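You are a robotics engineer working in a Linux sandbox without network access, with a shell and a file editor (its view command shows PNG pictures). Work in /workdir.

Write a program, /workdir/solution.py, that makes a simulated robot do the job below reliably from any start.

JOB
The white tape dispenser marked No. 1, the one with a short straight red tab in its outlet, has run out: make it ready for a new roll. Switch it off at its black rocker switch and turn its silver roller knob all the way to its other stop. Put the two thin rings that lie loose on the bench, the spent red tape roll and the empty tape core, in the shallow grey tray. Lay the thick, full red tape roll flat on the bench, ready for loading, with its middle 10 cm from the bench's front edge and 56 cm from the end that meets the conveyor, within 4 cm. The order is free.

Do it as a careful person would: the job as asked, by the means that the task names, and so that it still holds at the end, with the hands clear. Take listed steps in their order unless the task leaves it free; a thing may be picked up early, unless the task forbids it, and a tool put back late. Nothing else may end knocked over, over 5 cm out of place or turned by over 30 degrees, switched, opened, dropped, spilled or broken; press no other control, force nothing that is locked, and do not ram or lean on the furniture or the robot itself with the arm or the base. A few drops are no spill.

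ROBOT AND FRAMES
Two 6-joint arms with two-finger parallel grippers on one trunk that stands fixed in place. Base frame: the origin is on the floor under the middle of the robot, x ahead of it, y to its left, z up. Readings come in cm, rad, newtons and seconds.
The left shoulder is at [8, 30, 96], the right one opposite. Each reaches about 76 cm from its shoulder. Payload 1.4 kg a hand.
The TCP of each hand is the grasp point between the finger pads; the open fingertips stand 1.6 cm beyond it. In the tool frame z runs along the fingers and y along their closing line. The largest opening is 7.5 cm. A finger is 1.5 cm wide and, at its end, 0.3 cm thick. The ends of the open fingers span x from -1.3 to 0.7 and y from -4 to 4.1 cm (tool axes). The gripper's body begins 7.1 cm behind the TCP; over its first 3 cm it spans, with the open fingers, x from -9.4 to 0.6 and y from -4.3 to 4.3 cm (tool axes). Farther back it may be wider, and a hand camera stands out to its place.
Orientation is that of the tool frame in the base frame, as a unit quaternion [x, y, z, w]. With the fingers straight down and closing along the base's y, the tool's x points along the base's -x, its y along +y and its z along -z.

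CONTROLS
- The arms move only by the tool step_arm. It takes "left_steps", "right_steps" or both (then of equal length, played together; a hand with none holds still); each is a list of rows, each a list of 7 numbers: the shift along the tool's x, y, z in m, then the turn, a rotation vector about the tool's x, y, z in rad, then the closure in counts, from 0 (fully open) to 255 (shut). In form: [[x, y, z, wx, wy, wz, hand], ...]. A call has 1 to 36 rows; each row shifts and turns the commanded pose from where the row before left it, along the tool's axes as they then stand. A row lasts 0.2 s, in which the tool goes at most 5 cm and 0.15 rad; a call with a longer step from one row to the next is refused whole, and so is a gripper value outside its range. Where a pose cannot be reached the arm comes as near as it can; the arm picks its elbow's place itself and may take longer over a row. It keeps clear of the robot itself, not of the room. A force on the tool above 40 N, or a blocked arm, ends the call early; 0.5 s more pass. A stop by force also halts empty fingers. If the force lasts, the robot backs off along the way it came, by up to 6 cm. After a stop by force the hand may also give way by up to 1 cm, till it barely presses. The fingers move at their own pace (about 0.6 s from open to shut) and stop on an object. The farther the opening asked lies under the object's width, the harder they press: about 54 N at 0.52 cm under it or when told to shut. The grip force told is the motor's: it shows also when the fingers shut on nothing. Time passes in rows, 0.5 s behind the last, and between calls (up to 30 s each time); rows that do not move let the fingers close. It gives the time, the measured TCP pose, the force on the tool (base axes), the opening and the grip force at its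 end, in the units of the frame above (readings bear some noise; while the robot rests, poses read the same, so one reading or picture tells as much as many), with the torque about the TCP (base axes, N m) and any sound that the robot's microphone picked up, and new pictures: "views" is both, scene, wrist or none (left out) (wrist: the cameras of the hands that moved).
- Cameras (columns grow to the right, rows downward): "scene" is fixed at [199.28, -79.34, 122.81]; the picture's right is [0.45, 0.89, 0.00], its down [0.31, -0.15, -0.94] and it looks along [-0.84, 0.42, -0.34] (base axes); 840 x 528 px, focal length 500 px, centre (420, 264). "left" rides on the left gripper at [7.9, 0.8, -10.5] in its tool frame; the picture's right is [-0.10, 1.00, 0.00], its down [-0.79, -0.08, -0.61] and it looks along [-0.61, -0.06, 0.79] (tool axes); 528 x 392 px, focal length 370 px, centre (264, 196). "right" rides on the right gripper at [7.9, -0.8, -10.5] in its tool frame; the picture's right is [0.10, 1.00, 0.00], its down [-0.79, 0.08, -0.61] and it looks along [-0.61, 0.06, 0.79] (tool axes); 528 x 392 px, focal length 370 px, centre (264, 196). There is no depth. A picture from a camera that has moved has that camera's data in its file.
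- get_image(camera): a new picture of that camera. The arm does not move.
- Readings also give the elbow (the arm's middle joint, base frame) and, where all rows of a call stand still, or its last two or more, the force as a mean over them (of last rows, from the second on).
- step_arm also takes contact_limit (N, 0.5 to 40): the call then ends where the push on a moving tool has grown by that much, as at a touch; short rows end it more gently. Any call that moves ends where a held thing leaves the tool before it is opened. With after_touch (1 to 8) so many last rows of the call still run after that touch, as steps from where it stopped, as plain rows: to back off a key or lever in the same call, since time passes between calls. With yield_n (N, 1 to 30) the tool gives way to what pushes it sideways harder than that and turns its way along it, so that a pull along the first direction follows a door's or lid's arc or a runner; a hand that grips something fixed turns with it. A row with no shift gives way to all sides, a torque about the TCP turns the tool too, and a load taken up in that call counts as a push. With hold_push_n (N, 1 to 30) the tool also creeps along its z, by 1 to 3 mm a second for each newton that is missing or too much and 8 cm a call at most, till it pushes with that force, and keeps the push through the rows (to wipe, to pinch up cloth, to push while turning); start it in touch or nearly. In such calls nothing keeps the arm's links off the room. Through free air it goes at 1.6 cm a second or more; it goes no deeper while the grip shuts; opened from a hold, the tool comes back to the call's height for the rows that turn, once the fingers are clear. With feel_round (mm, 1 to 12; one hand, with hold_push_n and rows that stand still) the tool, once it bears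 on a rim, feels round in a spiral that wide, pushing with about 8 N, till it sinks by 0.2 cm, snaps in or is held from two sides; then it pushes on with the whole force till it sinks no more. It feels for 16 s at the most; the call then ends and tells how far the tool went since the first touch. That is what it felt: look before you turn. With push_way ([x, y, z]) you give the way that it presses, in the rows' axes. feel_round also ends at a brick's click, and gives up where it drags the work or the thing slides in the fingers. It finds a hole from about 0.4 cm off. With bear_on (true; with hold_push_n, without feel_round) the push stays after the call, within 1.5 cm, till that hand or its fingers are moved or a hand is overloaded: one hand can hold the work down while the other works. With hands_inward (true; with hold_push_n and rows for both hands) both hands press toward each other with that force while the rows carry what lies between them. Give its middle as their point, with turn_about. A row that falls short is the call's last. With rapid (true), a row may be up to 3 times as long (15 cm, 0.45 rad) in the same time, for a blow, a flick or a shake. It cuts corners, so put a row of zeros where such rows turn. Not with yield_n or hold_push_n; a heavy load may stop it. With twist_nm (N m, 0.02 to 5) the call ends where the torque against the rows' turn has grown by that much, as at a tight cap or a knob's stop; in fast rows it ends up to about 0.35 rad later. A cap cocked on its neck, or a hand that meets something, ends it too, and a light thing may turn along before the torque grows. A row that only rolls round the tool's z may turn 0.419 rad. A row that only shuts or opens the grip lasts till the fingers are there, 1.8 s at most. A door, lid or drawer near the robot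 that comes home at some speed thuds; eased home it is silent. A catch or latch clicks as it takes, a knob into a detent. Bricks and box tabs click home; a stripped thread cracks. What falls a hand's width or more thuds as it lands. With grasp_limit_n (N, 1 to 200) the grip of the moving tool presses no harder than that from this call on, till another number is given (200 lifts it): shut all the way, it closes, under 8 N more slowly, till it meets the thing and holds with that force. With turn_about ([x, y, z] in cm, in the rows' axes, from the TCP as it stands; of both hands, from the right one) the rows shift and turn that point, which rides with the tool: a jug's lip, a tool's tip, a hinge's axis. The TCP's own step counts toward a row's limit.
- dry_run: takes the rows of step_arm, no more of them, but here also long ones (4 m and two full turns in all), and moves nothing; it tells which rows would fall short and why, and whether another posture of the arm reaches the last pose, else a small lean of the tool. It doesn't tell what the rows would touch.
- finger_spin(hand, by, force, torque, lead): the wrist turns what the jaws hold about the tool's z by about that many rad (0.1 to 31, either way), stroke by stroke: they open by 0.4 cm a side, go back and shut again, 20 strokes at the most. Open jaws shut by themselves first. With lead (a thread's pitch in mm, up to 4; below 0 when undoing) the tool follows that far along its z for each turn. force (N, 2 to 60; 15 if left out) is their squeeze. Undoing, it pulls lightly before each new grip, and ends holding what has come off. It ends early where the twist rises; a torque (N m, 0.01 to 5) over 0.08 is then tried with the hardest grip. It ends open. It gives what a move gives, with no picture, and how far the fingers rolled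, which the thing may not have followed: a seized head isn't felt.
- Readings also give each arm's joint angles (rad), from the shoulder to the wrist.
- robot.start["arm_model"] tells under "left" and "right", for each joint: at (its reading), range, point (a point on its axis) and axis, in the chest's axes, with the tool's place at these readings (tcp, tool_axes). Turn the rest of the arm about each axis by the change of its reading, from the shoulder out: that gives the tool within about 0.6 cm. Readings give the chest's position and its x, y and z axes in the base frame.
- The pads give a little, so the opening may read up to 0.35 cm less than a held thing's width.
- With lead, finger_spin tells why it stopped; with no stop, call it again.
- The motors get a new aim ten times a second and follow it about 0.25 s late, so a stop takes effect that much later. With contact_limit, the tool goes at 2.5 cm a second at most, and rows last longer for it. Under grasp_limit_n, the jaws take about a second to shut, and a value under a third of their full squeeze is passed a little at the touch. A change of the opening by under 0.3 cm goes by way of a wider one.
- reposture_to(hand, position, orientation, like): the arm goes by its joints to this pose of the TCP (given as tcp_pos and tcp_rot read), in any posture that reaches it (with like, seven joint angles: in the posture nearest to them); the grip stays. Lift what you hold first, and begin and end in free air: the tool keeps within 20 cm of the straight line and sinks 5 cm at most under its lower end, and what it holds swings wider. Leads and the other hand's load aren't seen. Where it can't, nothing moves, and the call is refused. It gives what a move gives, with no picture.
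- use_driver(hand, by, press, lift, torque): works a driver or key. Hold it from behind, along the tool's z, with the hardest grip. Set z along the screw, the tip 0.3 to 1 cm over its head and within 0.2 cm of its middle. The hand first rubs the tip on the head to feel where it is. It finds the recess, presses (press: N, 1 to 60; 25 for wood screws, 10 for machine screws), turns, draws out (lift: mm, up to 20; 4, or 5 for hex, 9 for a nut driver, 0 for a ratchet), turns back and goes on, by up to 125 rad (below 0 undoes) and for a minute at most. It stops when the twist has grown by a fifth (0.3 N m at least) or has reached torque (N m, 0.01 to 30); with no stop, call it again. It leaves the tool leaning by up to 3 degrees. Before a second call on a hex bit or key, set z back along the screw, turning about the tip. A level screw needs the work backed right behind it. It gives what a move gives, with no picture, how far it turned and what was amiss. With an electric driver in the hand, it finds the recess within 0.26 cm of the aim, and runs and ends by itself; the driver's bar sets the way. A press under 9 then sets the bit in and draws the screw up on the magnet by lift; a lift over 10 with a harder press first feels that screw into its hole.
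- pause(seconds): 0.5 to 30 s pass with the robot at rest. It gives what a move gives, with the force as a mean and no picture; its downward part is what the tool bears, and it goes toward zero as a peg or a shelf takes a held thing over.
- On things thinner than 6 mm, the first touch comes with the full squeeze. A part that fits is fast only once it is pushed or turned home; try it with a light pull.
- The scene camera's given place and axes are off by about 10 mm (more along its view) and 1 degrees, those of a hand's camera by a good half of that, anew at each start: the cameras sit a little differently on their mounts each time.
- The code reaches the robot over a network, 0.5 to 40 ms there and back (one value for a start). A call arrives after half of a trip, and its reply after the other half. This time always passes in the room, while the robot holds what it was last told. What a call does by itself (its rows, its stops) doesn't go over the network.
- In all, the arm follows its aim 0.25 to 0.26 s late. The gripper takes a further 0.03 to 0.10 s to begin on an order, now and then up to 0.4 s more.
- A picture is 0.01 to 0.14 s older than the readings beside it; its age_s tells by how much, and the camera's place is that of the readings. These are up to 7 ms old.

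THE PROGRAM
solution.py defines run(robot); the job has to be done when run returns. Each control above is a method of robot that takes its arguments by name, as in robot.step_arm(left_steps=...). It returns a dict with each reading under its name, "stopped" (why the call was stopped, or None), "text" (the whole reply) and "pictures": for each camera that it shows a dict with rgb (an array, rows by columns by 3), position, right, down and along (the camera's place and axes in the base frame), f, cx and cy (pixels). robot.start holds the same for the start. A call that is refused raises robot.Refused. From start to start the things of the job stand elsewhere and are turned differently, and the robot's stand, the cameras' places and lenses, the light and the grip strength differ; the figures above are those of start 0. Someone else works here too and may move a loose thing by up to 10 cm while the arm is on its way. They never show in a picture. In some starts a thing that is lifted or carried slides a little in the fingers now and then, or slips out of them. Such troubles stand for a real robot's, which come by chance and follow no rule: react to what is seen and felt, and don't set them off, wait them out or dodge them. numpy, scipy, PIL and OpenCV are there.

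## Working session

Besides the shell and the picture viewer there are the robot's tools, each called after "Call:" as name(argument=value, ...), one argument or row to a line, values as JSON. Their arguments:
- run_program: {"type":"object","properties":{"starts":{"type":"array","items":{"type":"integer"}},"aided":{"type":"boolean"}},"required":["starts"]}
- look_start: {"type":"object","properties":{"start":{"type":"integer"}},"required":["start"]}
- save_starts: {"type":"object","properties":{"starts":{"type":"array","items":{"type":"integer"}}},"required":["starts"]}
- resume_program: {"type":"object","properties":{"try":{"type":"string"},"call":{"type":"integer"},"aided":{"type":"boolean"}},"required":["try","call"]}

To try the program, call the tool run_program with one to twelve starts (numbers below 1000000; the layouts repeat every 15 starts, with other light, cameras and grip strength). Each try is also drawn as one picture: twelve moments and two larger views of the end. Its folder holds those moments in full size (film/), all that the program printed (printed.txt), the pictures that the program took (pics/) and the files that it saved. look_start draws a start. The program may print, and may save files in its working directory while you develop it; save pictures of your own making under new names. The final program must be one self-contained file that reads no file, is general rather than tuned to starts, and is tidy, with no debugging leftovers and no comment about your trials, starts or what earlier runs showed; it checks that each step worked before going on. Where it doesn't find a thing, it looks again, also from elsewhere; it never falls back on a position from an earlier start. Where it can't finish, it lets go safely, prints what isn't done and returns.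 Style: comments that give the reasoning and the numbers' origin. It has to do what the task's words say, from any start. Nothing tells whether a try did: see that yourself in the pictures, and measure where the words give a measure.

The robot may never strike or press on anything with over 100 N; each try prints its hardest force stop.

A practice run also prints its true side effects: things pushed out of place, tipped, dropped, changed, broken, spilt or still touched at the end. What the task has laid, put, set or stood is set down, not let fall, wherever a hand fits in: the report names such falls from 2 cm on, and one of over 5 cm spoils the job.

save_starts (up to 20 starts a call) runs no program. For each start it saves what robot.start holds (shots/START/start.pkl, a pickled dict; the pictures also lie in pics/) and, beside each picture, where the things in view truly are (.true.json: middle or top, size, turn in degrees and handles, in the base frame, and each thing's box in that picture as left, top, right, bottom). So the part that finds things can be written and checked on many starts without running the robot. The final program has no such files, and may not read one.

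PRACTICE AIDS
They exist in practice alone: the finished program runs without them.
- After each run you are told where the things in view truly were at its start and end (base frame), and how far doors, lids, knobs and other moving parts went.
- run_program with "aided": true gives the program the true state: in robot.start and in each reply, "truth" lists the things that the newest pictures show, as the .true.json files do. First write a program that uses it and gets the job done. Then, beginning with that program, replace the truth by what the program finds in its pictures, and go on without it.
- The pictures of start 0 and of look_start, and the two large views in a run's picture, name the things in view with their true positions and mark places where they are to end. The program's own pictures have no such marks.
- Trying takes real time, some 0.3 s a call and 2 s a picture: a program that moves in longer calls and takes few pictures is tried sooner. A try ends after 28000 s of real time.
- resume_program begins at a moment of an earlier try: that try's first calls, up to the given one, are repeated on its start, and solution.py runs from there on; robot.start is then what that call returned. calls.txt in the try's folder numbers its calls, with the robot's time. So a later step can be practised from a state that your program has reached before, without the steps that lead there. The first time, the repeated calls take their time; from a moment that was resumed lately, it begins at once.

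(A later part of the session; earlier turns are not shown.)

View /tmp/a.png

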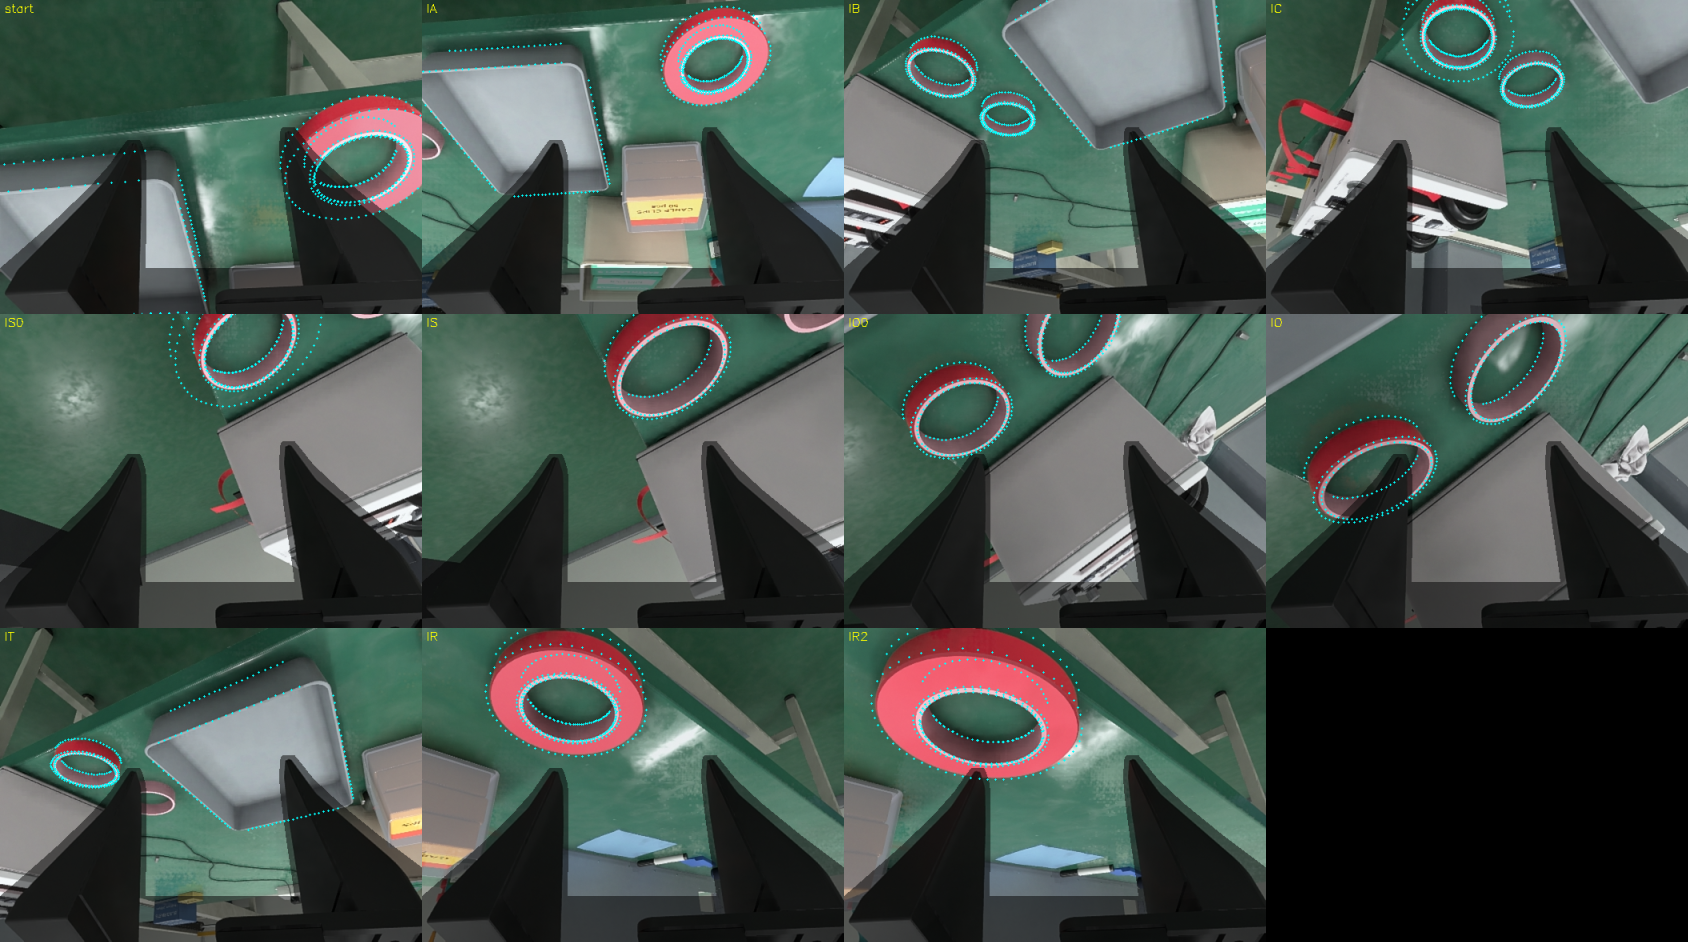

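```bash
cd /workdir/dev; ls -la; cat a_geom.py
```

```text
total 112
drwxr-xr-x 2 agent agent  4096 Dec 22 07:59 .
drwxr-xr-x 7 agent agent  4096 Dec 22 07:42 ..
-rw-r--r-- 1 agent agent  3757 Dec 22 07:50 a_geom.py
-rw-r--r-- 1 agent agent 19314 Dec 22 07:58 b_see.py
-rw-r--r-- 1 agent agent  1737 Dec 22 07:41 base.py
-rw-r--r-- 1 agent agent   305 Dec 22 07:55 data.py
-rw-r--r-- 1 agent agent  2392 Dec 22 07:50 dbase.py
-rw-r--r-- 1 agent agent  1045 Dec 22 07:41 e1.py
-rw-r--r-- 1 agent agent  1709 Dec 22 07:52 e2.py
-rw-r--r-- 1 agent agent  4826 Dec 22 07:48 fast.py
-rw-r--r-- 1 agent agent   802 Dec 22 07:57 h.py
-rw-r--r-- 1 agent agent  2245 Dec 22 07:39 kin.py
-rw-r--r-- 1 agent agent  1206 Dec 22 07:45 ov.py
-rw-r--r-- 1 agent agent  1456 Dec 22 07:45 pnp0.py
-rw-r--r-- 1 agent agent   553 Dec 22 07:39 reach.py
-rw-r--r-- 1 agent agent  1802 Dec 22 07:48 study2.py
-rw-r--r-- 1 agent agent   696 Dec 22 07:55 t1.py
-rw-r--r-- 1 agent agent  1320 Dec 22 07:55 t2.py
-rw-r--r-- 1 agent agent   478 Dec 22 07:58 t3.py
-rw-r--r-- 1 agent agent   733 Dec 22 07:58 t4.py
-rw-r--r-- 1 agent agent  1125 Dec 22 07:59 t5.py
-rw-r--r-- 1 agent agent  1140 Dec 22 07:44 view.py
import cv2
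import numpy as np
from scipy import ndimage
from scipy.optimize import least_squares
from scipy.spatial.transform import Rotation

UP = np.array([0.0, 0.0, 1.0])
FINGERS_DOWN = np.diag([-1.0, 1.0, -1.0])


def turn(vector):
    return Rotation.from_rotvec(vector).as_matrix()


def turn_of(matrix):
    return Rotation.from_matrix(matrix).as_rotvec()


def about(axis, angle):
    return turn(np.multiply.outer(angle, np.asarray(axis, float)))


def unit(vector):
    return vector / np.linalg.norm(vector, axis=-1, keepdims=True)


def level(angle):
    """The level direction(s) at this angle from the base's x."""
    angle = np.asarray(angle, float)
    return np.stack([np.cos(angle), np.sin(angle), np.zeros_like(angle)], -1)


def tool_frame(heading, lean, side=0.0, roll=0.0):
    """Fingers down, then leaned away from the robot, swung to the left and rolled (rad)."""
    return (about(UP, heading) @ about([0, -1, 0], lean) @ about([1, 0, 0], side)
            @ FINGERS_DOWN @ about(UP, roll))


class Reach:
    """Closed-form posture of one arm, built from robot.start["arm_model"]."""

    def __init__(self, start, side):
        model = start["arm_model"][side]
        points = np.array(model["point"]) + start["chest position"]
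        tcp = np.array(model["tcp"]) + start["chest position"]
        axes = np.array(model["tool_axes"]).T
        self.low, self.high = np.array(model["range"]).T
        self.foot = points[0, :2]
        self.shoulder = np.linalg.norm(points[1, :2] - self.foot), points[1, 2]
        upper, fore = points[3] - points[1], points[4] - points[3]
        self.upper, self.fore = np.linalg.norm(upper), np.linalg.norm(fore)
        self.straight = model["at"][3] - np.arccos(unit(upper) @ unit(fore))
        wrist = points[6] + axes[:, 2] * ((points[5] - points[6]) @ axes[:, 2])
        self.wrist = axes.T @ (wrist - tcp)
        self.link = np.linalg.norm(wrist - points[4])

    def heading(self, point):
        return np.arctan2(point[..., 1] - self.foot[1], point[..., 0] - self.foot[0])

    def angles(self, p, R):
        """The arguments of tool_frame that the joints take for this pose."""
        heading = self.heading(p + R @ self.wrist)
        out, left = level(heading), level(heading + np.pi / 2)
        along = np.einsum("...i,...ij->...j", out, R)
        across = np.einsum("...i,...ij->...j", left, R)
        return np.stack([heading, np.arctan2(along[..., 2], -R[..., 2, 2]),
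                         np.arcsin(np.clip(across[..., 2], -1, 1)),
                         np.arctan2(across[..., 0], across[..., 1])], -1)

    def room(self, p, R):
        """How far a pose lies inside the arm's limits, in cm (0.1 rad of a joint counts as 1)."""
        _, lean, side, roll = np.moveaxis(self.angles(p, R), -1, 0)
        wrist = p + R @ self.wrist
        out = (np.linalg.norm(wrist[..., :2] - self.foot, axis=-1)
               - self.link * np.sin(lean) - self.shoulder[0])
        rise = wrist[..., 2] + self.link * np.cos(lean) - self.shoulder[1]
        span = np.hypot(out, rise)
        bend = np.arccos(np.clip((span ** 2 - self.upper ** 2 - self.fore ** 2)
                                 / (2 * self.upper * self.fore), -1, 1))
        shoulder = np.pi / 2 - np.arctan2(rise, out) - np.arctan2(
            self.fore * np.sin(bend), self.upper + self.fore * np.cos(bend))
        elbow = bend + self.straight
        pitch = np.pi - lean - shoulder - elbow
        joints = np.minimum.reduce([self.high[4] - np.abs(pitch), 1.3 - np.abs(side),
                                    self.high[6] - np.abs(roll), self.high[3] - elbow,
                                    shoulder - self.low[1]])
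        return np.minimum(self.upper + self.fore - span, 10 * joints)
```

```bash
cd /workdir/dev; cat b_see.py
```

```text
# ----------------------------------------------------------------------------------------------
# Seeing. The hand's place is read to a few mm, but its attitude only to some degrees. So each
# thing is fitted by its known shape together with the tilt of the hand about the TCP, which
# gives its place relative to the fingers in a truly level frame.
# ----------------------------------------------------------------------------------------------

# The fingertip that the cameras see as the end of each finger's outline (tool x, z); it lies
# half a finger's thickness outside the pad.
TIP = np.array([0.45, 0.0, 1.5])
# Outlines of the two open fingers in the right camera (the left one sees them mirrored): the
# tip's mean pixel, then rows below the tip with the left and right border in pixels.
FINGER_ROWS = [0, 2, 6, 12, 20, 30, 60, 100, 150, 260]
FINGER_OUTLINES = [
    ((161, 153), [-2.5, -4.1, -7.5, -12.2, -18.6, -26.8, -59, -108, -175, -330],
     [2.5, 4.1, 5.1, 5.5, 5.8, 5.4, 2.1, -3.6, -11, -25]),
    ((364, 170), [-2.5, -4.1, -5.6, -7.5, -9.8, -10.6, -11.1, -10.6, -9.6, -8],
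     [2.5, 4.1, 7.1, 11.6, 17.1, 24.2, 51, 93, 150, 280])]
# The hand cameras on their grippers, from the robot's description (right hand; left mirrored).
CAMERA_PLACE = np.array([7.9, -0.8, -10.5])
CAMERA_AXES = np.array([[0.1, 0.995, 0.0], [-0.788, 0.079, -0.61], [-0.607, 0.061, 0.792]]).T


def finger_polygon(index, tip):
    _, left, right = FINGER_OUTLINES[index]
    outline = np.vstack([np.column_stack([left, FINGER_ROWS]),
                         np.column_stack([right, FINGER_ROWS])[::-1]])
    return outline + tip


def draw(shape, polygons):
    """An antialiased mask of polygons given in pixel-corner coordinates."""
    canvas = np.zeros((4 * shape[0], 4 * shape[1]), np.uint8)
    for polygon in polygons:
        cv2.fillPoly(canvas, [np.round(4 * np.asarray(polygon) - 0.5).astype(np.int32)], 255)
    return cv2.resize(canvas, shape[::-1], interpolation=cv2.INTER_AREA).astype(np.float32) / 255


def peak_offset(before, top, after):
    return np.clip(0.5 * (before - after) / np.minimum(before - 2 * top + after, -1e-9), -0.5, 0.5)


class Mount:
    """Where a hand's camera truly sits, found from its own open fingertips."""

    def __init__(self, side, pictures):
        self.mirrored = side == "left"
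        backdrop = np.mean([self.not_finger(p["rgb"]) for p in pictures], 0)
        backdrop = np.minimum(backdrop / 0.6, 1).astype(np.float32)
        if self.mirrored:
            backdrop = backdrop[:, ::-1].copy()
        self.shape, self.f = backdrop.shape, pictures[0]["f"]
        self.centre = np.array([pictures[0]["cx"], pictures[0]["cy"]])
        self.tips, matches = zip(*(self.find_tip(backdrop, i) for i in (0, 1)))
        self.match = min(matches)

        def misfit(shift):
            return np.concatenate([(self.tip_pixel(i, 7.5, shift) - self.tips[i]) for i in (0, 1)])
        self.offset = least_squares(misfit, np.zeros(3)).x
        self.shift = self.offset * [-1 if self.mirrored else 1, 1, 1]

    @staticmethod
    def not_finger(rgb):
        """The fingers are dark and colourless; what lies behind them changes between views."""
        image = cv2.GaussianBlur(rgb.astype(np.float32), (0, 0), 0.6)
        grey = image.mean(2)
        colour = np.ptp(image, axis=2) / (grey + 20)
        return np.clip(np.maximum((colour - 0.12) / 0.2, (grey - 115) / 60), 0, 1)

    @staticmethod
    def find_tip(backdrop, index):
        # The mount is off by up to 2 cm, which moves a tip by up to 55 pixels.
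        u, v = FINGER_OUTLINES[index][0]
        template = 1 - draw((36, 48), [finger_polygon(index, (24, 12))])
        score = cv2.matchTemplate(backdrop[v - 67:v + 79, u - 79:u + 79], template,
                                  cv2.TM_CCOEFF_NORMED)
        row, col = np.add(np.unravel_index(score[1:-1, 1:-1].argmax(), (109, 109)), 1)
        tip = np.array([u - 55 + col + peak_offset(*score[row, col - 1:col + 2]),
                        v - 55 + row + peak_offset(*score[row - 1:row + 2, col])])
        return tip, score[row, col]

    def tip_pixel(self, index, opening, offset):
        tip = TIP + [0, (2 * index - 1) * (opening / 2 + 0.15), 0]
        seen = (tip - CAMERA_PLACE) @ CAMERA_AXES - offset
        return self.centre + self.f * seen[:2] / seen[2]

    def clear(self, opening):
        """The pixels that the fingers leave free at this opening."""
        polygons = []
        for index in (0, 1):
            polygon = finger_polygon(index, self.tip_pixel(index, opening, self.offset))
            # The finger's root is nearer to the camera and so travels farther in the picture.
            depth = (polygon[:, 1] - polygon[0, 1]) / 150
            inward = (1 - 2 * index) * (7.5 - opening) * 6 * depth
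            polygons += [polygon, polygon + np.outer(inward, [1, 0])]
        hidden = cv2.dilate(draw(self.shape, polygons), np.ones((11, 11))) > 0.1
        hidden[335:] = True  # the gripper's rail
        return ~hidden[:, ::-1] if self.mirrored else ~hidden


class View:
    """One picture of a hand's camera, with the maps that the finders work on."""

    def __init__(self, picture, mount, tcp, opening):
        self.axes = np.array([picture["right"], picture["down"], picture["along"]], float).T
        self.eye = np.array(picture["position"]) + self.axes @ mount.shift
        self.f, self.centre = picture["f"], np.array([picture["cx"], picture["cy"]])
        self.tcp = np.array(tcp, float)
        self.clear = mount.clear(opening).astype(np.float32)
        self.rgb = picture["rgb"]
        red, green, blue = cv2.split(cv2.GaussianBlur(self.rgb.astype(np.float32), (0, 0), 0.7))
        grey = (red + green + blue) / 3
        # Ratios, since the exposure changes from view to view.
        self.light = np.log(green + 25)
        self.red = (red - green) / (grey + 25)
        self.yellow = (green - blue) / (grey + 25)

    def place(self, tilt):
        """The camera's place and axes if the hand is tilted by this much about the TCP."""
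        T = turn([tilt[0], tilt[1], 0])
        return self.tcp + T @ (self.eye - self.tcp), T @ self.axes

    def project(self, points, tilt=(0, 0)):
        eye, axes = self.place(tilt)
        seen = (points - eye) @ axes
        return self.centre + self.f * seen[..., :2] / np.maximum(seen[..., 2:], 0.1)

    @staticmethod
    def sample(image, pixels):
        flat = (pixels.reshape(len(pixels), -1, 2) - 0.5).astype(np.float32)
        values = cv2.remap(image, np.clip(flat, -9, 9999), None, cv2.INTER_LINEAR)
        return values.reshape(pixels.shape[:-1])

    def read(self, image, points, tilt=(0, 0)):
        """The map's values at these places, and whether each is in sight."""
        pixels = self.project(points, tilt)
        return self.sample(image, pixels), self.sample(self.clear, pixels) > 0.99


class Sighting:
    """A thing's place and turn, the tilt of the hand that saw it, and how well its edges fit."""

    def __init__(self, state, fit=0.0, seen=0.0):
        self.state = np.array(state, float)
        self.place, self.yaw, self.tilt = self.state[:3], self.state[3], self.state[4:]
        self.fit, self.seen = fit, seen

    def at(self, local):
        return self.place + np.asarray(local, float) @ about(UP, self.yaw).T

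    def local(self, points):
        return (points - self.place) @ about(UP, self.yaw)


def line(start, end, side, channel, count):
    """Edge points: place, direction, the way to the side where the map is higher, and map."""
    start, end = np.array(start, float), np.array(end, float)
    points = start + np.linspace(0, 1, count)[:, None] * (end - start)
    return np.hstack([points, np.tile([*unit(end - start), *side, channel], (count, 1))])


def arc(radius, height, angles, outward, channel):
    out = level(angles)
    return np.hstack([radius * out + height * UP, level(angles + np.pi / 2), outward * out,
                      np.full((len(out), 1), channel)])


def fit_edges(view, maps, model, guess, height, reaches=(10, 7, 5, 3, 3), tilt_spread=0.07):
    """Move a model till its edges lie on those of the picture.

    maps are (image, least step) pairs; model(eye) lists the edges seen from eye; height is the
    thing's expected (z, spread). The hand's attitude is off by about 4 degrees (tilt_spread).
    """
    now = guess
    for reach in reaches:
        edges = model(now.local(view.place(now.tilt)[0]))
        points = edges[:, :3]
        pixels, ahead, aside = (view.project(now.at(points + 0.01 * way), now.tilt)
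                                for way in (0, edges[:, 3:6], edges[:, 6:9]))
        normal = unit(ahead - pixels + 1e-9)[:, ::-1] * [1, -1]
        normal *= np.sign(np.sum(normal * (aside - pixels), 1))[:, None]
        steps = np.arange(-reach - 2, reach + 3)
        probes = pixels[:, None] + normal[:, None] * steps[:, None]
        profile = np.zeros(probes.shape[:2])
        for channel, (image, least) in enumerate(maps):
            profile += (edges[:, 9:] == channel) * view.sample(image, probes) / least
        free = view.sample(view.clear, probes) > 0.99
        slope = (profile[:, 2:] - profile[:, :-2]) * free[:, 2:] * free[:, :-2]
        crest = (slope[:, 1:-1] >= slope[:, :-2]) & (slope[:, 1:-1] >= slope[:, 2:])
        strength = np.sqrt(np.maximum(slope[:, 1:-1], 0)) * crest
        best = np.argmax(strength * np.exp(-0.7 * (steps[2:-2] / reach) ** 2), 1)
        rows = np.arange(len(best))
        offset = steps[best + 2] + peak_offset(*(slope[rows, best + k] for k in (0, 1, 2)))
        in_sight = free[:, reach:reach + 5].all(1)
        found = in_sight & (strength[rows, best] > 1)
        if found.sum() < 12:
            return Sighting(now.state)
        targets, normal = (pixels + normal * offset[:, None])[found], normal[found]

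        def gaps(state):
            trial = Sighting(state)
            return np.sum((view.project(trial.at(points[found]), trial.tilt) - targets) * normal, 1)

        def misfit(state):
            # Errors along one edge go together, so its points count for less than their number.
            gap = gaps(state) / (0.2 * reach)
            return np.concatenate([0.6 * np.sign(gap) * np.sqrt(np.log1p(gap ** 2)),
                                   state[4:] / tilt_spread, [(state[2] - height[0]) / height[1]],
                                   (state - now.state)[[0, 1, 3]] / [8, 8, 0.5]])
        state = least_squares(misfit, now.state, x_scale=[1, 1, 1, 0.05, 0.05, 0.05],
                              max_nfev=15).x
        now = Sighting(state, np.sum(np.abs(gaps(state)) < 1.6) / in_sight.sum(), in_sight.mean())
    return now


CELL = 0.5  # cm a pixel of the plan views
TILTS = [(0.065 * a, 0.065 * b) for a in (-1, 0, 1) for b in (-1, 0, 1)]


def plan_grid(x_range, y_range):
    return np.stack(np.meshgrid(np.arange(*x_range, CELL), np.arange(*y_range, CELL), [0.0],
                                indexing="ij"), -1)[:, :, 0]


def sweep(view, image, heights, grid, templates, apart, most):
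    """The best places for a template in the picture laid out as a plan.

    templates are (yaw, zones); a zone is (mask, weight) and scores the mean of the map on its
    part in sight. With two heights the map has to be high at both, as on an upright body.
    """
    top = np.full(grid.shape[:2], -9.0)
    how = np.zeros(grid.shape[:2] + (3,))
    for tilt in TILTS:
        layers, free = zip(*(view.read(image, grid + z * UP, tilt) for z in heights))
        free = np.all(free, 0).astype(np.float32)
        plan = np.min(layers, 0) * free
        for yaw, zones in templates:
            score = 0
            for mask, weight in zones:
                kernel = (mask / mask.sum()).astype(np.float32)
                share, total = (cv2.filter2D(m, -1, kernel, borderType=cv2.BORDER_CONSTANT)
                                for m in (free, plan))
                # What is out of sight counts as a little evidence for nothing in particular.
                score = score + weight * (total + 0.4 * 0.25 * (1 - share)) / (0.25 + 0.75 * share)
            better = score > top
            top[better], how[better] = score[better], (yaw, *tilt)
    guesses = []
    for _ in range(most):
        at = np.unravel_index(top.argmax(), top.shape)
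        if top[at] < 0.3:
            break
        guesses.append(Sighting([*grid[at][:2], heights[0], *how[at]], top[at]))
        top[np.linalg.norm(grid - grid[at], axis=-1) < apart] = -9
    return guesses


def template_axes(radius, yaw=0.0):
    x, y, _ = np.moveaxis(plan_grid((-radius, radius + CELL), (-radius, radius + CELL))
                          @ about(UP, yaw), -1, 0)
    return x, y


def ramp(image, low, high):
    return np.clip((image - low) / (high - low), 0, 1)


# Rings (cm). All are wound on the usual 3 inch core and are as high as the tape is wide.
BORE, RING_HEIGHT = 3.8, 2.0
THIN, THICK = 4.22, 6.25  # outer radius of the two thin rings and of the full roll


def ring_edges(outer):
    def model(eye):
        angles = np.linspace(0, 2 * np.pi, 60, endpoint=False)
        facing = level(angles) @ eye
        outside, inside = angles[facing > outer + 1.5], angles[facing < BORE - 1.5]
        # The foot of the inner wall shows only where the ray to it passes through the hole.
        foot = BORE * level(inside)
        through = np.linalg.norm((foot + (eye - foot) * RING_HEIGHT / eye[2])[:, :2], axis=1)
        return np.vstack([arc(outer, RING_HEIGHT, angles[facing < outer], -1, 0),
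                          arc(BORE, RING_HEIGHT, angles[facing > BORE], 1, 0),
                          arc(outer, 0, outside, -1, 0),
                          arc(BORE, 0, inside[through < BORE - 0.5], 1, 0),
                          arc(outer, RING_HEIGHT, outside, -1, 1),
                          arc(BORE, RING_HEIGHT, inside, 1, 1)])
    return model


def fit_ring(view, outer, guess, height, **options):
    """A ring is redder than bench and tray, and its top is lighter than its walls."""
    maps = [(np.minimum(view.red, 0.2), 0.03), (view.light, 0.08)]
    return fit_edges(view, maps, ring_edges(outer), guess, height, **options)


def find_rings(view, outer, grid, height):
    radius = np.hypot(*template_axes(9))
    zones = [((radius > BORE - 0.1) & (radius < outer + 0.1), 1.0), (radius < 2.0, -0.6),
             (np.abs(radius - outer - 2.2) < 0.3, -0.6)]
    reddish = cv2.dilate(ramp(view.red, 0.04, 0.14), np.ones((5, 5)))
    rings = []
    for guess in sweep(view, reddish, [height[0] + RING_HEIGHT / 2], grid, [(0, zones)], 3, 5):
        guess.state[2] = height[0]
        ring = fit_ring(view, outer, guess, height, reaches=(14, 10, 7, 5, 3, 3))
        if ring.fit > 0.6 and ring.seen > 0.4:
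            rings.append(ring)
    return distinct(rings, 5)


def distinct(sightings, apart):
    kept = []
    for one in sorted(sightings, key=lambda s: -s.fit * (1 + s.seen)):
        if all(np.linalg.norm((one.place - other.place)[:2]) > apart for other in kept):
            kept.append(one)
    return kept


# The dispenser (cm), measured on pictures of it: the origin is on its top under the rocker's
# middle, x runs to its back and y to its left.
PANEL = (-1.3, 11.5, 1.7)        # the dark key panel: front, back, half width
HOUSING = (-2.4, 19.25, -2.7, 11.0)  # front, back, right, left
SLOT = (2.5, 3.3, 8.45)          # the reel's slot: front, right, left
HOUSING_HEIGHT = 15.4


def dispenser_edges(_eye):
    front, back, half = PANEL
    return np.vstack([
        line((front, -half + 0.3, 0), (front, half - 0.3, 0), (-1, 0, 0), 0, 16),
        line((back, -half + 0.3, 0), (back, half - 0.3, 0), (1, 0, 0), 0, 10),
        line((front + 0.3, -half, 0), (back - 0.3, -half, 0), (0, -1, 0), 0, 30),
        line((front + 0.3, half, 0), (back - 0.3, half, 0), (0, 1, 0), 0, 30),
        line((SLOT[0] + 1, SLOT[1], 0), (17, SLOT[1], 0), (0, -1, 0), 0, 16),
        line((SLOT[0] + 1, SLOT[2], 0), (17, SLOT[2], 0), (0, 1, 0), 0, 16),
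        line((SLOT[0], SLOT[1] + 0.5, 0), (SLOT[0], SLOT[2] - 0.5, 0), (-1, 0, 0), 0, 12),
        line((HOUSING[1], -1.5, 0), (HOUSING[1], 2, 0), (-1, 0, 0), 0, 8),
        line((0, HOUSING[3], 0), (17, HOUSING[3], 0), (0, -1, 0), 0, 10)])


def fit_dispenser(view, guess, height, **options):
    # Only steps up to white count, so that the keys and the lit display make no edges.
    white = np.percentile(view.light, 97)
    maps = [(ramp(view.light, white - 0.75, white), 0.1)]
    return fit_edges(view, maps, dispenser_edges, guess, height, **options)


def find_dispensers(view, grid, height):
    """A dispenser's top is white, with the dark panel and the dark slot in it."""
    templates = []
    for yaw in np.radians(np.arange(-42, 43, 6)):
        x, y = template_axes(22, yaw)
        panel = (x > PANEL[0]) & (x < PANEL[1]) & (np.abs(y) < PANEL[2])
        slot = (x > SLOT[0]) & (x < HOUSING[1]) & (y > SLOT[1]) & (y < SLOT[2])
        top = (x > HOUSING[0]) & (x < HOUSING[1]) & (y > HOUSING[2]) & (y < HOUSING[3])
        templates.append((yaw, [(top & ~panel & ~slot, 1.0), (panel, -0.6), (slot, -0.4)]))
    white = np.percentile(view.light, 97)
    bright = ramp(view.light, white - 0.55, white - 0.2) * ramp(view.red, -0.2, -0.08)
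    found = [fit_dispenser(view, guess, height)
             for guess in sweep(view, bright, [height[0]], grid, templates, 4, 4)]
    return distinct([d for d in found if d.fit > 0.65 and d.seen > 0.45], 8)


# The tray (cm): half length and half width at the rim and at the foot, and its height.
TRAY_RIM, TRAY_FOOT, TRAY_HEIGHT = np.array([13.5, 10.0]), np.array([12.7, 9.2]), 5.0


def tray_edges(eye):
    edges = []
    for axis, sign in ((0, -1), (0, 1), (1, -1), (1, 1)):
        out, along = sign * np.eye(3)[axis], np.eye(3)[1 - axis]

        def edge(half, z, channel):
            middle, run = out * half[axis] + z * UP, along * (half[1 - axis] - 2.5)
            return line(middle - run, middle + run, -out, channel, 22)
        wall = out * TRAY_HEIGHT - UP * (TRAY_RIM - TRAY_FOOT)[axis]
        if (eye - out * TRAY_FOOT[axis]) @ unit(wall) > 1.5:
            edges += [edge(TRAY_FOOT, 0, 0), edge(TRAY_RIM, TRAY_HEIGHT, 1)]
        else:
            edges.append(edge(TRAY_RIM, TRAY_HEIGHT, 0))
    return np.vstack(edges)


def fit_tray(view, guess, height, **options):
    """The tray is less green than the bench, and its rim is lighter than its outer wall."""
    maps = [(np.minimum(view.red, 0), 0.04), (view.light, 0.08)]
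    return fit_edges(view, maps, tray_edges, guess, height, **options)


def find_tray(view, grid, height):
    templates = []
    for yaw in np.radians(np.arange(-90, 90, 10)):
        x, y = template_axes(20, yaw)
        beyond = np.maximum(np.abs(x) - TRAY_RIM[0], np.abs(y) - TRAY_RIM[1])
        templates.append((yaw, [(beyond < -3, 0.4), ((beyond < -0.5) & (beyond > -3), 0.6),
                                ((beyond > 0.5) & (beyond < 2.5), -1.0)]))
    grey = ramp(view.red, -0.2, -0.12) * ramp(-view.red, -0.12, -0.04)
    found = [fit_tray(view, guess, height, reaches=(20, 14, 10, 7, 5, 3, 3)) for guess in
             sweep(view, grey, [height[0], height[0] + TRAY_HEIGHT], grid, templates, 4, 4)]
    return distinct([t for t in found if t.fit > 0.55 and t.seen > 0.4], 99)
```

```bash
cd /workdir/dev; cat dbase.py e2.py h.py data.py view.py; cat fast.py
```

```text
import pickle
LOG=[]
def keep(tag, r, **x):
    d={k:v for k,v in r.items() if k!='arm_model'}
    d['tag']=tag; d.update(x)
    LOG.append(d)
def dump():
    pickle.dump(LOG,open('log.pkl','wb'))
rad=np.radians
class Arm:
    def __init__(self, robot, side):
        self.robot=robot; self.side=side
        self.reach=Reach(robot.start, side)
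        self.take(robot.start); self.grip=0; self.loud=True
    def take(self, r):
        s=self.side; self.r=r
        self.p=np.array(r[s+'_tcp_pos'],float)
        self.R=Rotation.from_quat(r[s+'_tcp_rot']).as_matrix()
        self.w=r[s+'_width']; self.f=np.array(r[s+'_force']); self.tq=np.array(r[s+'_torque'])
    def rows(self, p, R, step=3.0, spin=0.12):
        a,b=self.reach.angles(self.p,self.R),self.reach.angles(p,R)
        n=int(max(1,np.ceil(np.linalg.norm(p-self.p)/step),np.ceil(np.linalg.norm(b-a)*1.1/spin)))
        t=np.linspace(0,1,n+1)[:,None]
        P=self.p+t*(p-self.p); Rs=tool_frame(*(a+t*(b-a)).T)
        m=self.reach.room(P,Rs).min()
        if m<0: print('  path room',m)
        return [[*(Rs[i].T@(P[i+1]-P[i])/100).tolist(),*turn_of(Rs[i].T@Rs[i+1]).tolist(),self.grip] for i in range(n)]
    def play(self,rows,tag='',**kw):
        while rows:
            k=dict(kw)
            if len(rows)>36: k.pop('views',None)
            r=self.robot.step_arm(**{self.side+'_steps':rows[:36]},**k); rows=rows[36:]
        self.take(r); keep(tag,r,side=self.side)
        return r
    def go(self, p, R=None, tag='', step=3.0, spin=0.12, **kw):
        R=self.R if R is None else R
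        p=np.array(p,float)
        r=self.play(self.rows(p,R,step,spin),tag,**kw)
        if self.loud or r['stopped']: print(tag,'cmd',np.round(p,1),'err',np.round(self.p-p,2),'rot',np.round(np.degrees(turn_of(self.R@R.T)),1),'f',self.f,'w',self.w,r['stopped'],'t',r['time_s'])
        return r
    def frame(self,p,lean,side=0,roll=0):
        return tool_frame(self.reach.heading(np.array(p,float)),rad(lean),rad(side),rad(roll))
    def look(self,tag,p,lean,side=0,roll=0):
        return self.go(p,self.frame(p,lean,side,roll),tag,views='wrist')
def truths():
    T={}
    for d in LOG:
        for t in d.get('truth',[]) or []: T[t['name']]=t
    return T
def grasp_frame(az,flip,th,sg):
    er=level(rad(az)); y=er*flip; z=-UP
    return about(np.cross(UP,er),rad(sg))@np.stack([np.cross(y,z),y,z],-1)@about([0,-1,0],rad(th))
def run(robot):
    keep('start',robot.start)
    R=Arm(robot,'right'); L=Arm(robot,'left'); R.loud=L.loud=False
    R.go([min(R.p[0],30),R.p[1],102],R.frame(R.p,18),'up')
    R.look('rA',[29,-31,105],20)
    R.look('rB',[36,-28,109],28)
    T=truths(); b=np.array(T['bench dispenser corner']['top']); corner=b+[-54,-53,0]
    knob=np.array([b[0]-52.2,b[1]-13.3,94.6]); sw=np.array([b[0]-51.8,b[1]-19.1,94.2])
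    R.look('rC',sw+[-4,2,9],25)
    R.look('rS',sw+[-1,0,4.5],25)
    R.look('rK',knob+[-1,0,5],28)
    for k,dh in (('rK1',-35),('rK2',35)):
        R.go(knob+[0,0,4.5],tool_frame(R.reach.heading(knob)+rad(dh),rad(28)),k,views='wrist')
    R.look('rb',[30,-32,105],20)
    R.look('rE',corner+[-10,9,22],12)
    R.look('rF',corner+[-2,8,11],10)
    R.go(corner+[-20,12,22],R.frame(corner+[-20,12,22],12),'back')
    L.go([34,30,100],L.frame([34,30,100],12),'up')
    L.look('lA',[38,32,102],15)
    L.look('lB',[42,14,103],20)
    L.look('lC',[42,2,102],20)
    T=truths()
    for tag,n,r,g in (('lS','spent tape roll',4,(170,-1,25,15)),('lO','empty tape core',4,(175,-1,25,30))):
        G=grasp_frame(*g); c=np.array(T[n]['centre']); p=c+level(rad(g[0]))*r-G[:,2]*7+[0,0,2]
        while L.reach.room(p,G)<1: p=p-level(L.reach.heading(p))*.5
        L.go(p-G[:,2]*4+[0,0,3],G,tag+'0',views='wrist')
        L.go(p,G,tag,views='wrist')
    L.go(L.p+[-4,4,6],G,'x')
    c=np.array(T['waste tray']['centre'])
    p=c+[-22,3,16]; L.look('lT',p,20)
    c=np.array(T['tape roll']['centre']); G=grasp_frame(140,1,25,0)
    L.go(c+level(rad(140))*5-G[:,2]*13,G,'lR',views='wrist')
    L.go(c+level(rad(140))*5-G[:,2]*7,G,'lR2',views='wrist')
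    L.go([36,30,100],L.frame([36,30,100],15),'end')
    dump()
exec(open('/workdir/dev/a_geom.py').read()+open('/workdir/dev/b_see.py').read())
from data import *
from view import sheet
import time
def views(L,side,nm=3):
    ds=[d for d in L if side in d.get('pictures',{})]
    m=Mount(side,[d['pictures'][side] for d in ds[:nm]])
    return m,[(d,View(d['pictures'][side],m,d[side+'_tcp_pos'],d[side+'_width'])) for d in ds]
def overlay(v,items,tag):
    im=v.rgb[:,:,::-1].copy()
    im[v.clear==0]//=2
    for s,model in items:
        e=model(s.local(v.place(s.tilt)[0]))
        for u in v.project(s.at(e[:,:3]),s.tilt):
            if np.abs(u).max()<2000: cv2.circle(im,tuple(np.round(u-.5).astype(int).tolist()),1,(255,255,0),-1)
    cv2.putText(im,tag,(5,15),0,.5,(0,255,255),1)
    return im
np.set_printoptions(precision=2,suppress=True,linewidth=150)
import pickle,glob,numpy as np,json
def logs(pat='00[34]'):
    for f in sorted(glob.glob(f'/workdir/runs/{pat}*/log.pkl')):
        yield f.split('/')[-2],pickle.load(open(f,'rb'))
def truth_of(L):
    T={}
    for d in L:
        for t in d.get('truth',[]) or []: T.setdefault(t['name'],t)
    return T
import pickle,sys,cv2,numpy as np
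def load(run):
    import glob
    return pickle.load(open(glob.glob(f'/workdir/runs/{run}*/**/log.pkl',recursive=True)[0],'rb'))
def sheet(ims,n=3,out='/tmp/a.png',s=1.0):
    ims=[cv2.resize(i,None,fx=s,fy=s,interpolation=cv2.INTER_CUBIC if s>1 else cv2.INTER_AREA) for i in ims]
    h=max(i.shape[0] for i in ims); w=max(i.shape[1] for i in ims)
    ims=[np.pad(i,((0,h-i.shape[0]),(0,w-i.shape[1]),(0,0))) for i in ims]
    while len(ims)%n: ims.append(np.zeros_like(ims[0]))
    cv2.imwrite(out,np.vstack([np.hstack(ims[i:i+n]) for i in range(0,len(ims),n)]))
if __name__=='__main__':
    L=load(sys.argv[1]); tags=sys.argv[2].split(',')
    ims=[]
    for d in L:
        if any(d['tag']==t or (t.endswith('*') and d['tag'].startswith(t[:-1])) for t in tags):
            for c,p in d.get('pictures',{}).items():
                if c=='scene' and len(sys.argv)<6: continue
                im=p['rgb'][:,:,::-1].copy(); cv2.putText(im,d['tag']+' '+c[0],(5,15),0,.5,(0,255,255),1); ims.append(im)
    sheet(ims,int(sys.argv[3]) if len(sys.argv)>3 else 3,s=float(sys.argv[4]) if len(sys.argv)>4 else 1)
from kin import *
import pickle, json
class Reach:
    def __init__(self, start, side):
        m=start['arm_model'][side]
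        pt=np.array(m['point'])+start['chest position']; q=np.array(m['at'])
        T=np.array(m['tool_axes']).T; tcp=np.array(m['tcp'])+start['chest position']
        self.lo,self.hi=np.array(m['range']).T
        self.base=pt[0,:2]; self.sh=np.array([np.linalg.norm(pt[1,:2]-pt[0,:2]),pt[1,2]])
        up,fore=pt[3]-pt[1],pt[4]-pt[3]
        self.l1,self.l2=np.linalg.norm(up),np.linalg.norm(fore)
        self.bend0=q[3]-np.arccos(up@fore/self.l1/self.l2)
        w=pt[6]+T[:,2]*((pt[5]-pt[6])@T[:,2])
        self.wrist=T.T@(w-tcp); self.l3=np.linalg.norm(w-pt[4])
        print(vars(self))
    def solve(self,p,R):
        w=p+R@self.wrist
        d=w[...,:2]-self.base; r=np.linalg.norm(d,axis=-1); e=d/r[...,None]
        a=R[...,2]; y=R[...,1]; x=R[...,0]
        ar=(a[...,:2]*e).sum(-1); an=a[...,1]*e[...,0]-a[...,0]*e[...,1]
        lean=np.arctan2(ar,-a[...,2]); side=np.arcsin(np.clip(an,-1,1))
        yn=y[...,1]*e[...,0]-y[...,0]*e[...,1]; xn=x[...,1]*e[...,0]-x[...,0]*e[...,1]
        roll=np.arctan2(xn,yn)
        u=r-self.l3*np.sin(lean)-self.sh[0]; v=w[...,2]+self.l3*np.cos(lean)-self.sh[1]
        D=np.hypot(u,v)
        bend=np.arccos(np.clip((D*D-self.l1**2-self.l2**2)/(2*self.l1*self.l2),-1,1))
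        q2=np.pi/2-np.arctan2(v,u)-np.arctan2(self.l2*np.sin(bend),self.l1+self.l2*np.cos(bend))
        q3=bend+self.bend0; q4=np.pi-lean-q2-q3
        return dict(slack=self.l1+self.l2-D,q2=q2,q3=q3,q4=q4,side=side,roll=roll)
    def room(self,p,R):
        s=self.solve(p,R)
        return np.minimum.reduce([s['slack'],10*(self.hi[4]-np.abs(s['q4'])),10*(1.3-np.abs(s['side'])),10*(self.hi[6]-np.abs(s['roll'])),10*(self.hi[3]-s['q3']),10*(s['q2']-self.lo[1])])
def hand_points(w,camy):
    P=[]
    for s in (-1,1):
        P+=[(0.3,s*(w/2+.15),1.4,.2),(-0.3,s*(w/2+.3),0,.6),(-1.3,s*(w/2+.6),-1.8,.9),(-1.5,s*(w/2+1.2),-3.8,1.2),(-4,s*(w/2+1.2),-3.8,1.2),(-1,s*(w/2+1.8),-6,1.4),(-7,s*(w/2+1.8),-6,1.4),(-8.4,s*3.3,-8.3,1.3),(-.4,s*3.3,-8.3,1.3)]
    P+=[(8.6,camy,-11.4,2.3),(4,0,-12.5,1),(-4.4,0,-12,3.2),(-4.4,0,-17,3.5),(-4.4,0,-23,5)]
    return np.array(P)
def box_dist(X,c,yaw,size):
    cs,sn=np.cos(yaw),np.sin(yaw); d=X-c
    l=np.stack([d[...,0]*cs+d[...,1]*sn,-d[...,0]*sn+d[...,1]*cs,d[...,2]],-1)
    e=np.abs(l)-np.array(size)/2
    return np.linalg.norm(np.maximum(e,0),axis=-1)+np.minimum(e.max(-1),0)
def truth(s):
    th={}
    for c in ['scene','right','left']:
        for t in json.load(open(f'/workdir/shots/{s}/pics/000_{c}.true.json'))['things']: th.setdefault(t['name'],t)
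    return th
if __name__=='__main__':
    d=pickle.load(open('../shots/0/start.pkl','rb'))
    A=Reach(d,'left'); K=Kin(d,'left')
    for i in range(3):
        q=K.q0+np.random.randn(6)*.3; print(np.round(q,2),{k:round(float(v),2) for k,v in A.solve(*K.fk(q)).items()})
    g=np.array(np.meshgrid(np.arange(0,360,10),[1,-1],np.arange(-30,46,5),np.arange(0,41,5),indexing='ij')).reshape(4,-1).T
    az,fl,th,sg=np.radians(g[:,0]),g[:,1],np.radians(g[:,2]),np.radians(g[:,3])
    er=np.c_[np.cos(az),np.sin(az),0*az]; y=er*fl[:,None]; z=np.tile([0,0,-1.],(len(g),1)); x=np.cross(y,z)
    R=np.stack([x,y,z],-1)
    tang=np.cross([0,0,1],er)
    R=rotv(tang*sg[:,None])@R@rotv(np.outer(-th,[0,1,0]))
    print(R[(g==[90,1,30,0]).all(1)],R[(g==[180,1,0,30]).all(1)])
    for s in [0,3,8,9,10,11,14]:
        T=truth(s); b=T['bench dispenser corner']['top']; goal=np.array([b[0]-44,b[1]+3,78])
        tr=np.array(T['waste tray']['centre']); dc=np.array([b[0]-44.7,b[1]-13.9,85.7])
        boxes=[(dc,np.radians(8),(22.9,13.7,15.4))]+[(tr+o,0,sz) for o,sz in [((-13.2,0,0),(.6,20,5)),((13.2,0,0),(.6,20,5)),((0,9.7,0),(27,.6,5)),((0,-9.7,0),(27,.6,5))]]+[(np.array([b[0]-26.5,b[1]+42.5,83.5]),0,(12,13.5,11))]
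        print('start',s)
        for name,c,rad,w in [('spent',T['spent tape roll']['centre'],4,3),('core',T['empty tape core']['centre'],4,3),('trayR',tr+[-4.5,-4.5,0],4,1.5),('trayL',tr+[-4.5,4.5,0],4,1.5),('roll',T['tape roll']['centre'],5,5),('goal',goal,5,3.5)]:
            tip=np.array([c[0],c[1],78.5])+er*rad
            p=tip-R@[0.3,0,1.6]
            room=A.room(p,R)
            H=hand_points(w,.8); X=p[:,None]+np.einsum('nij,kj->nki',R,H[:,:3])
            cl=np.min([(box_dist(X,*bb)-H[:,3]).min(1) for bb in boxes],0)
            up=H[:,2]<-3; cl=np.minimum(cl,(X[:,up,2]-H[up,3]).min(1)-78)
            ok=(room>1.0)&(cl>1.2)
            out=[]
            for t in [-20,-10,0,10,20,30,40]:
                m=ok&(g[:,2]==t)
                if m.any():
                    i=np.flatnonzero(m)[np.argmin((g[:,3]-np.minimum(cl,3))[m])]; out.append(f'th{t}: sg{g[i,3]} az{g[i,0]} f{g[i,1]} c{cl[i]:.1f}')
            print('  ',name,' | '.join(out))
```

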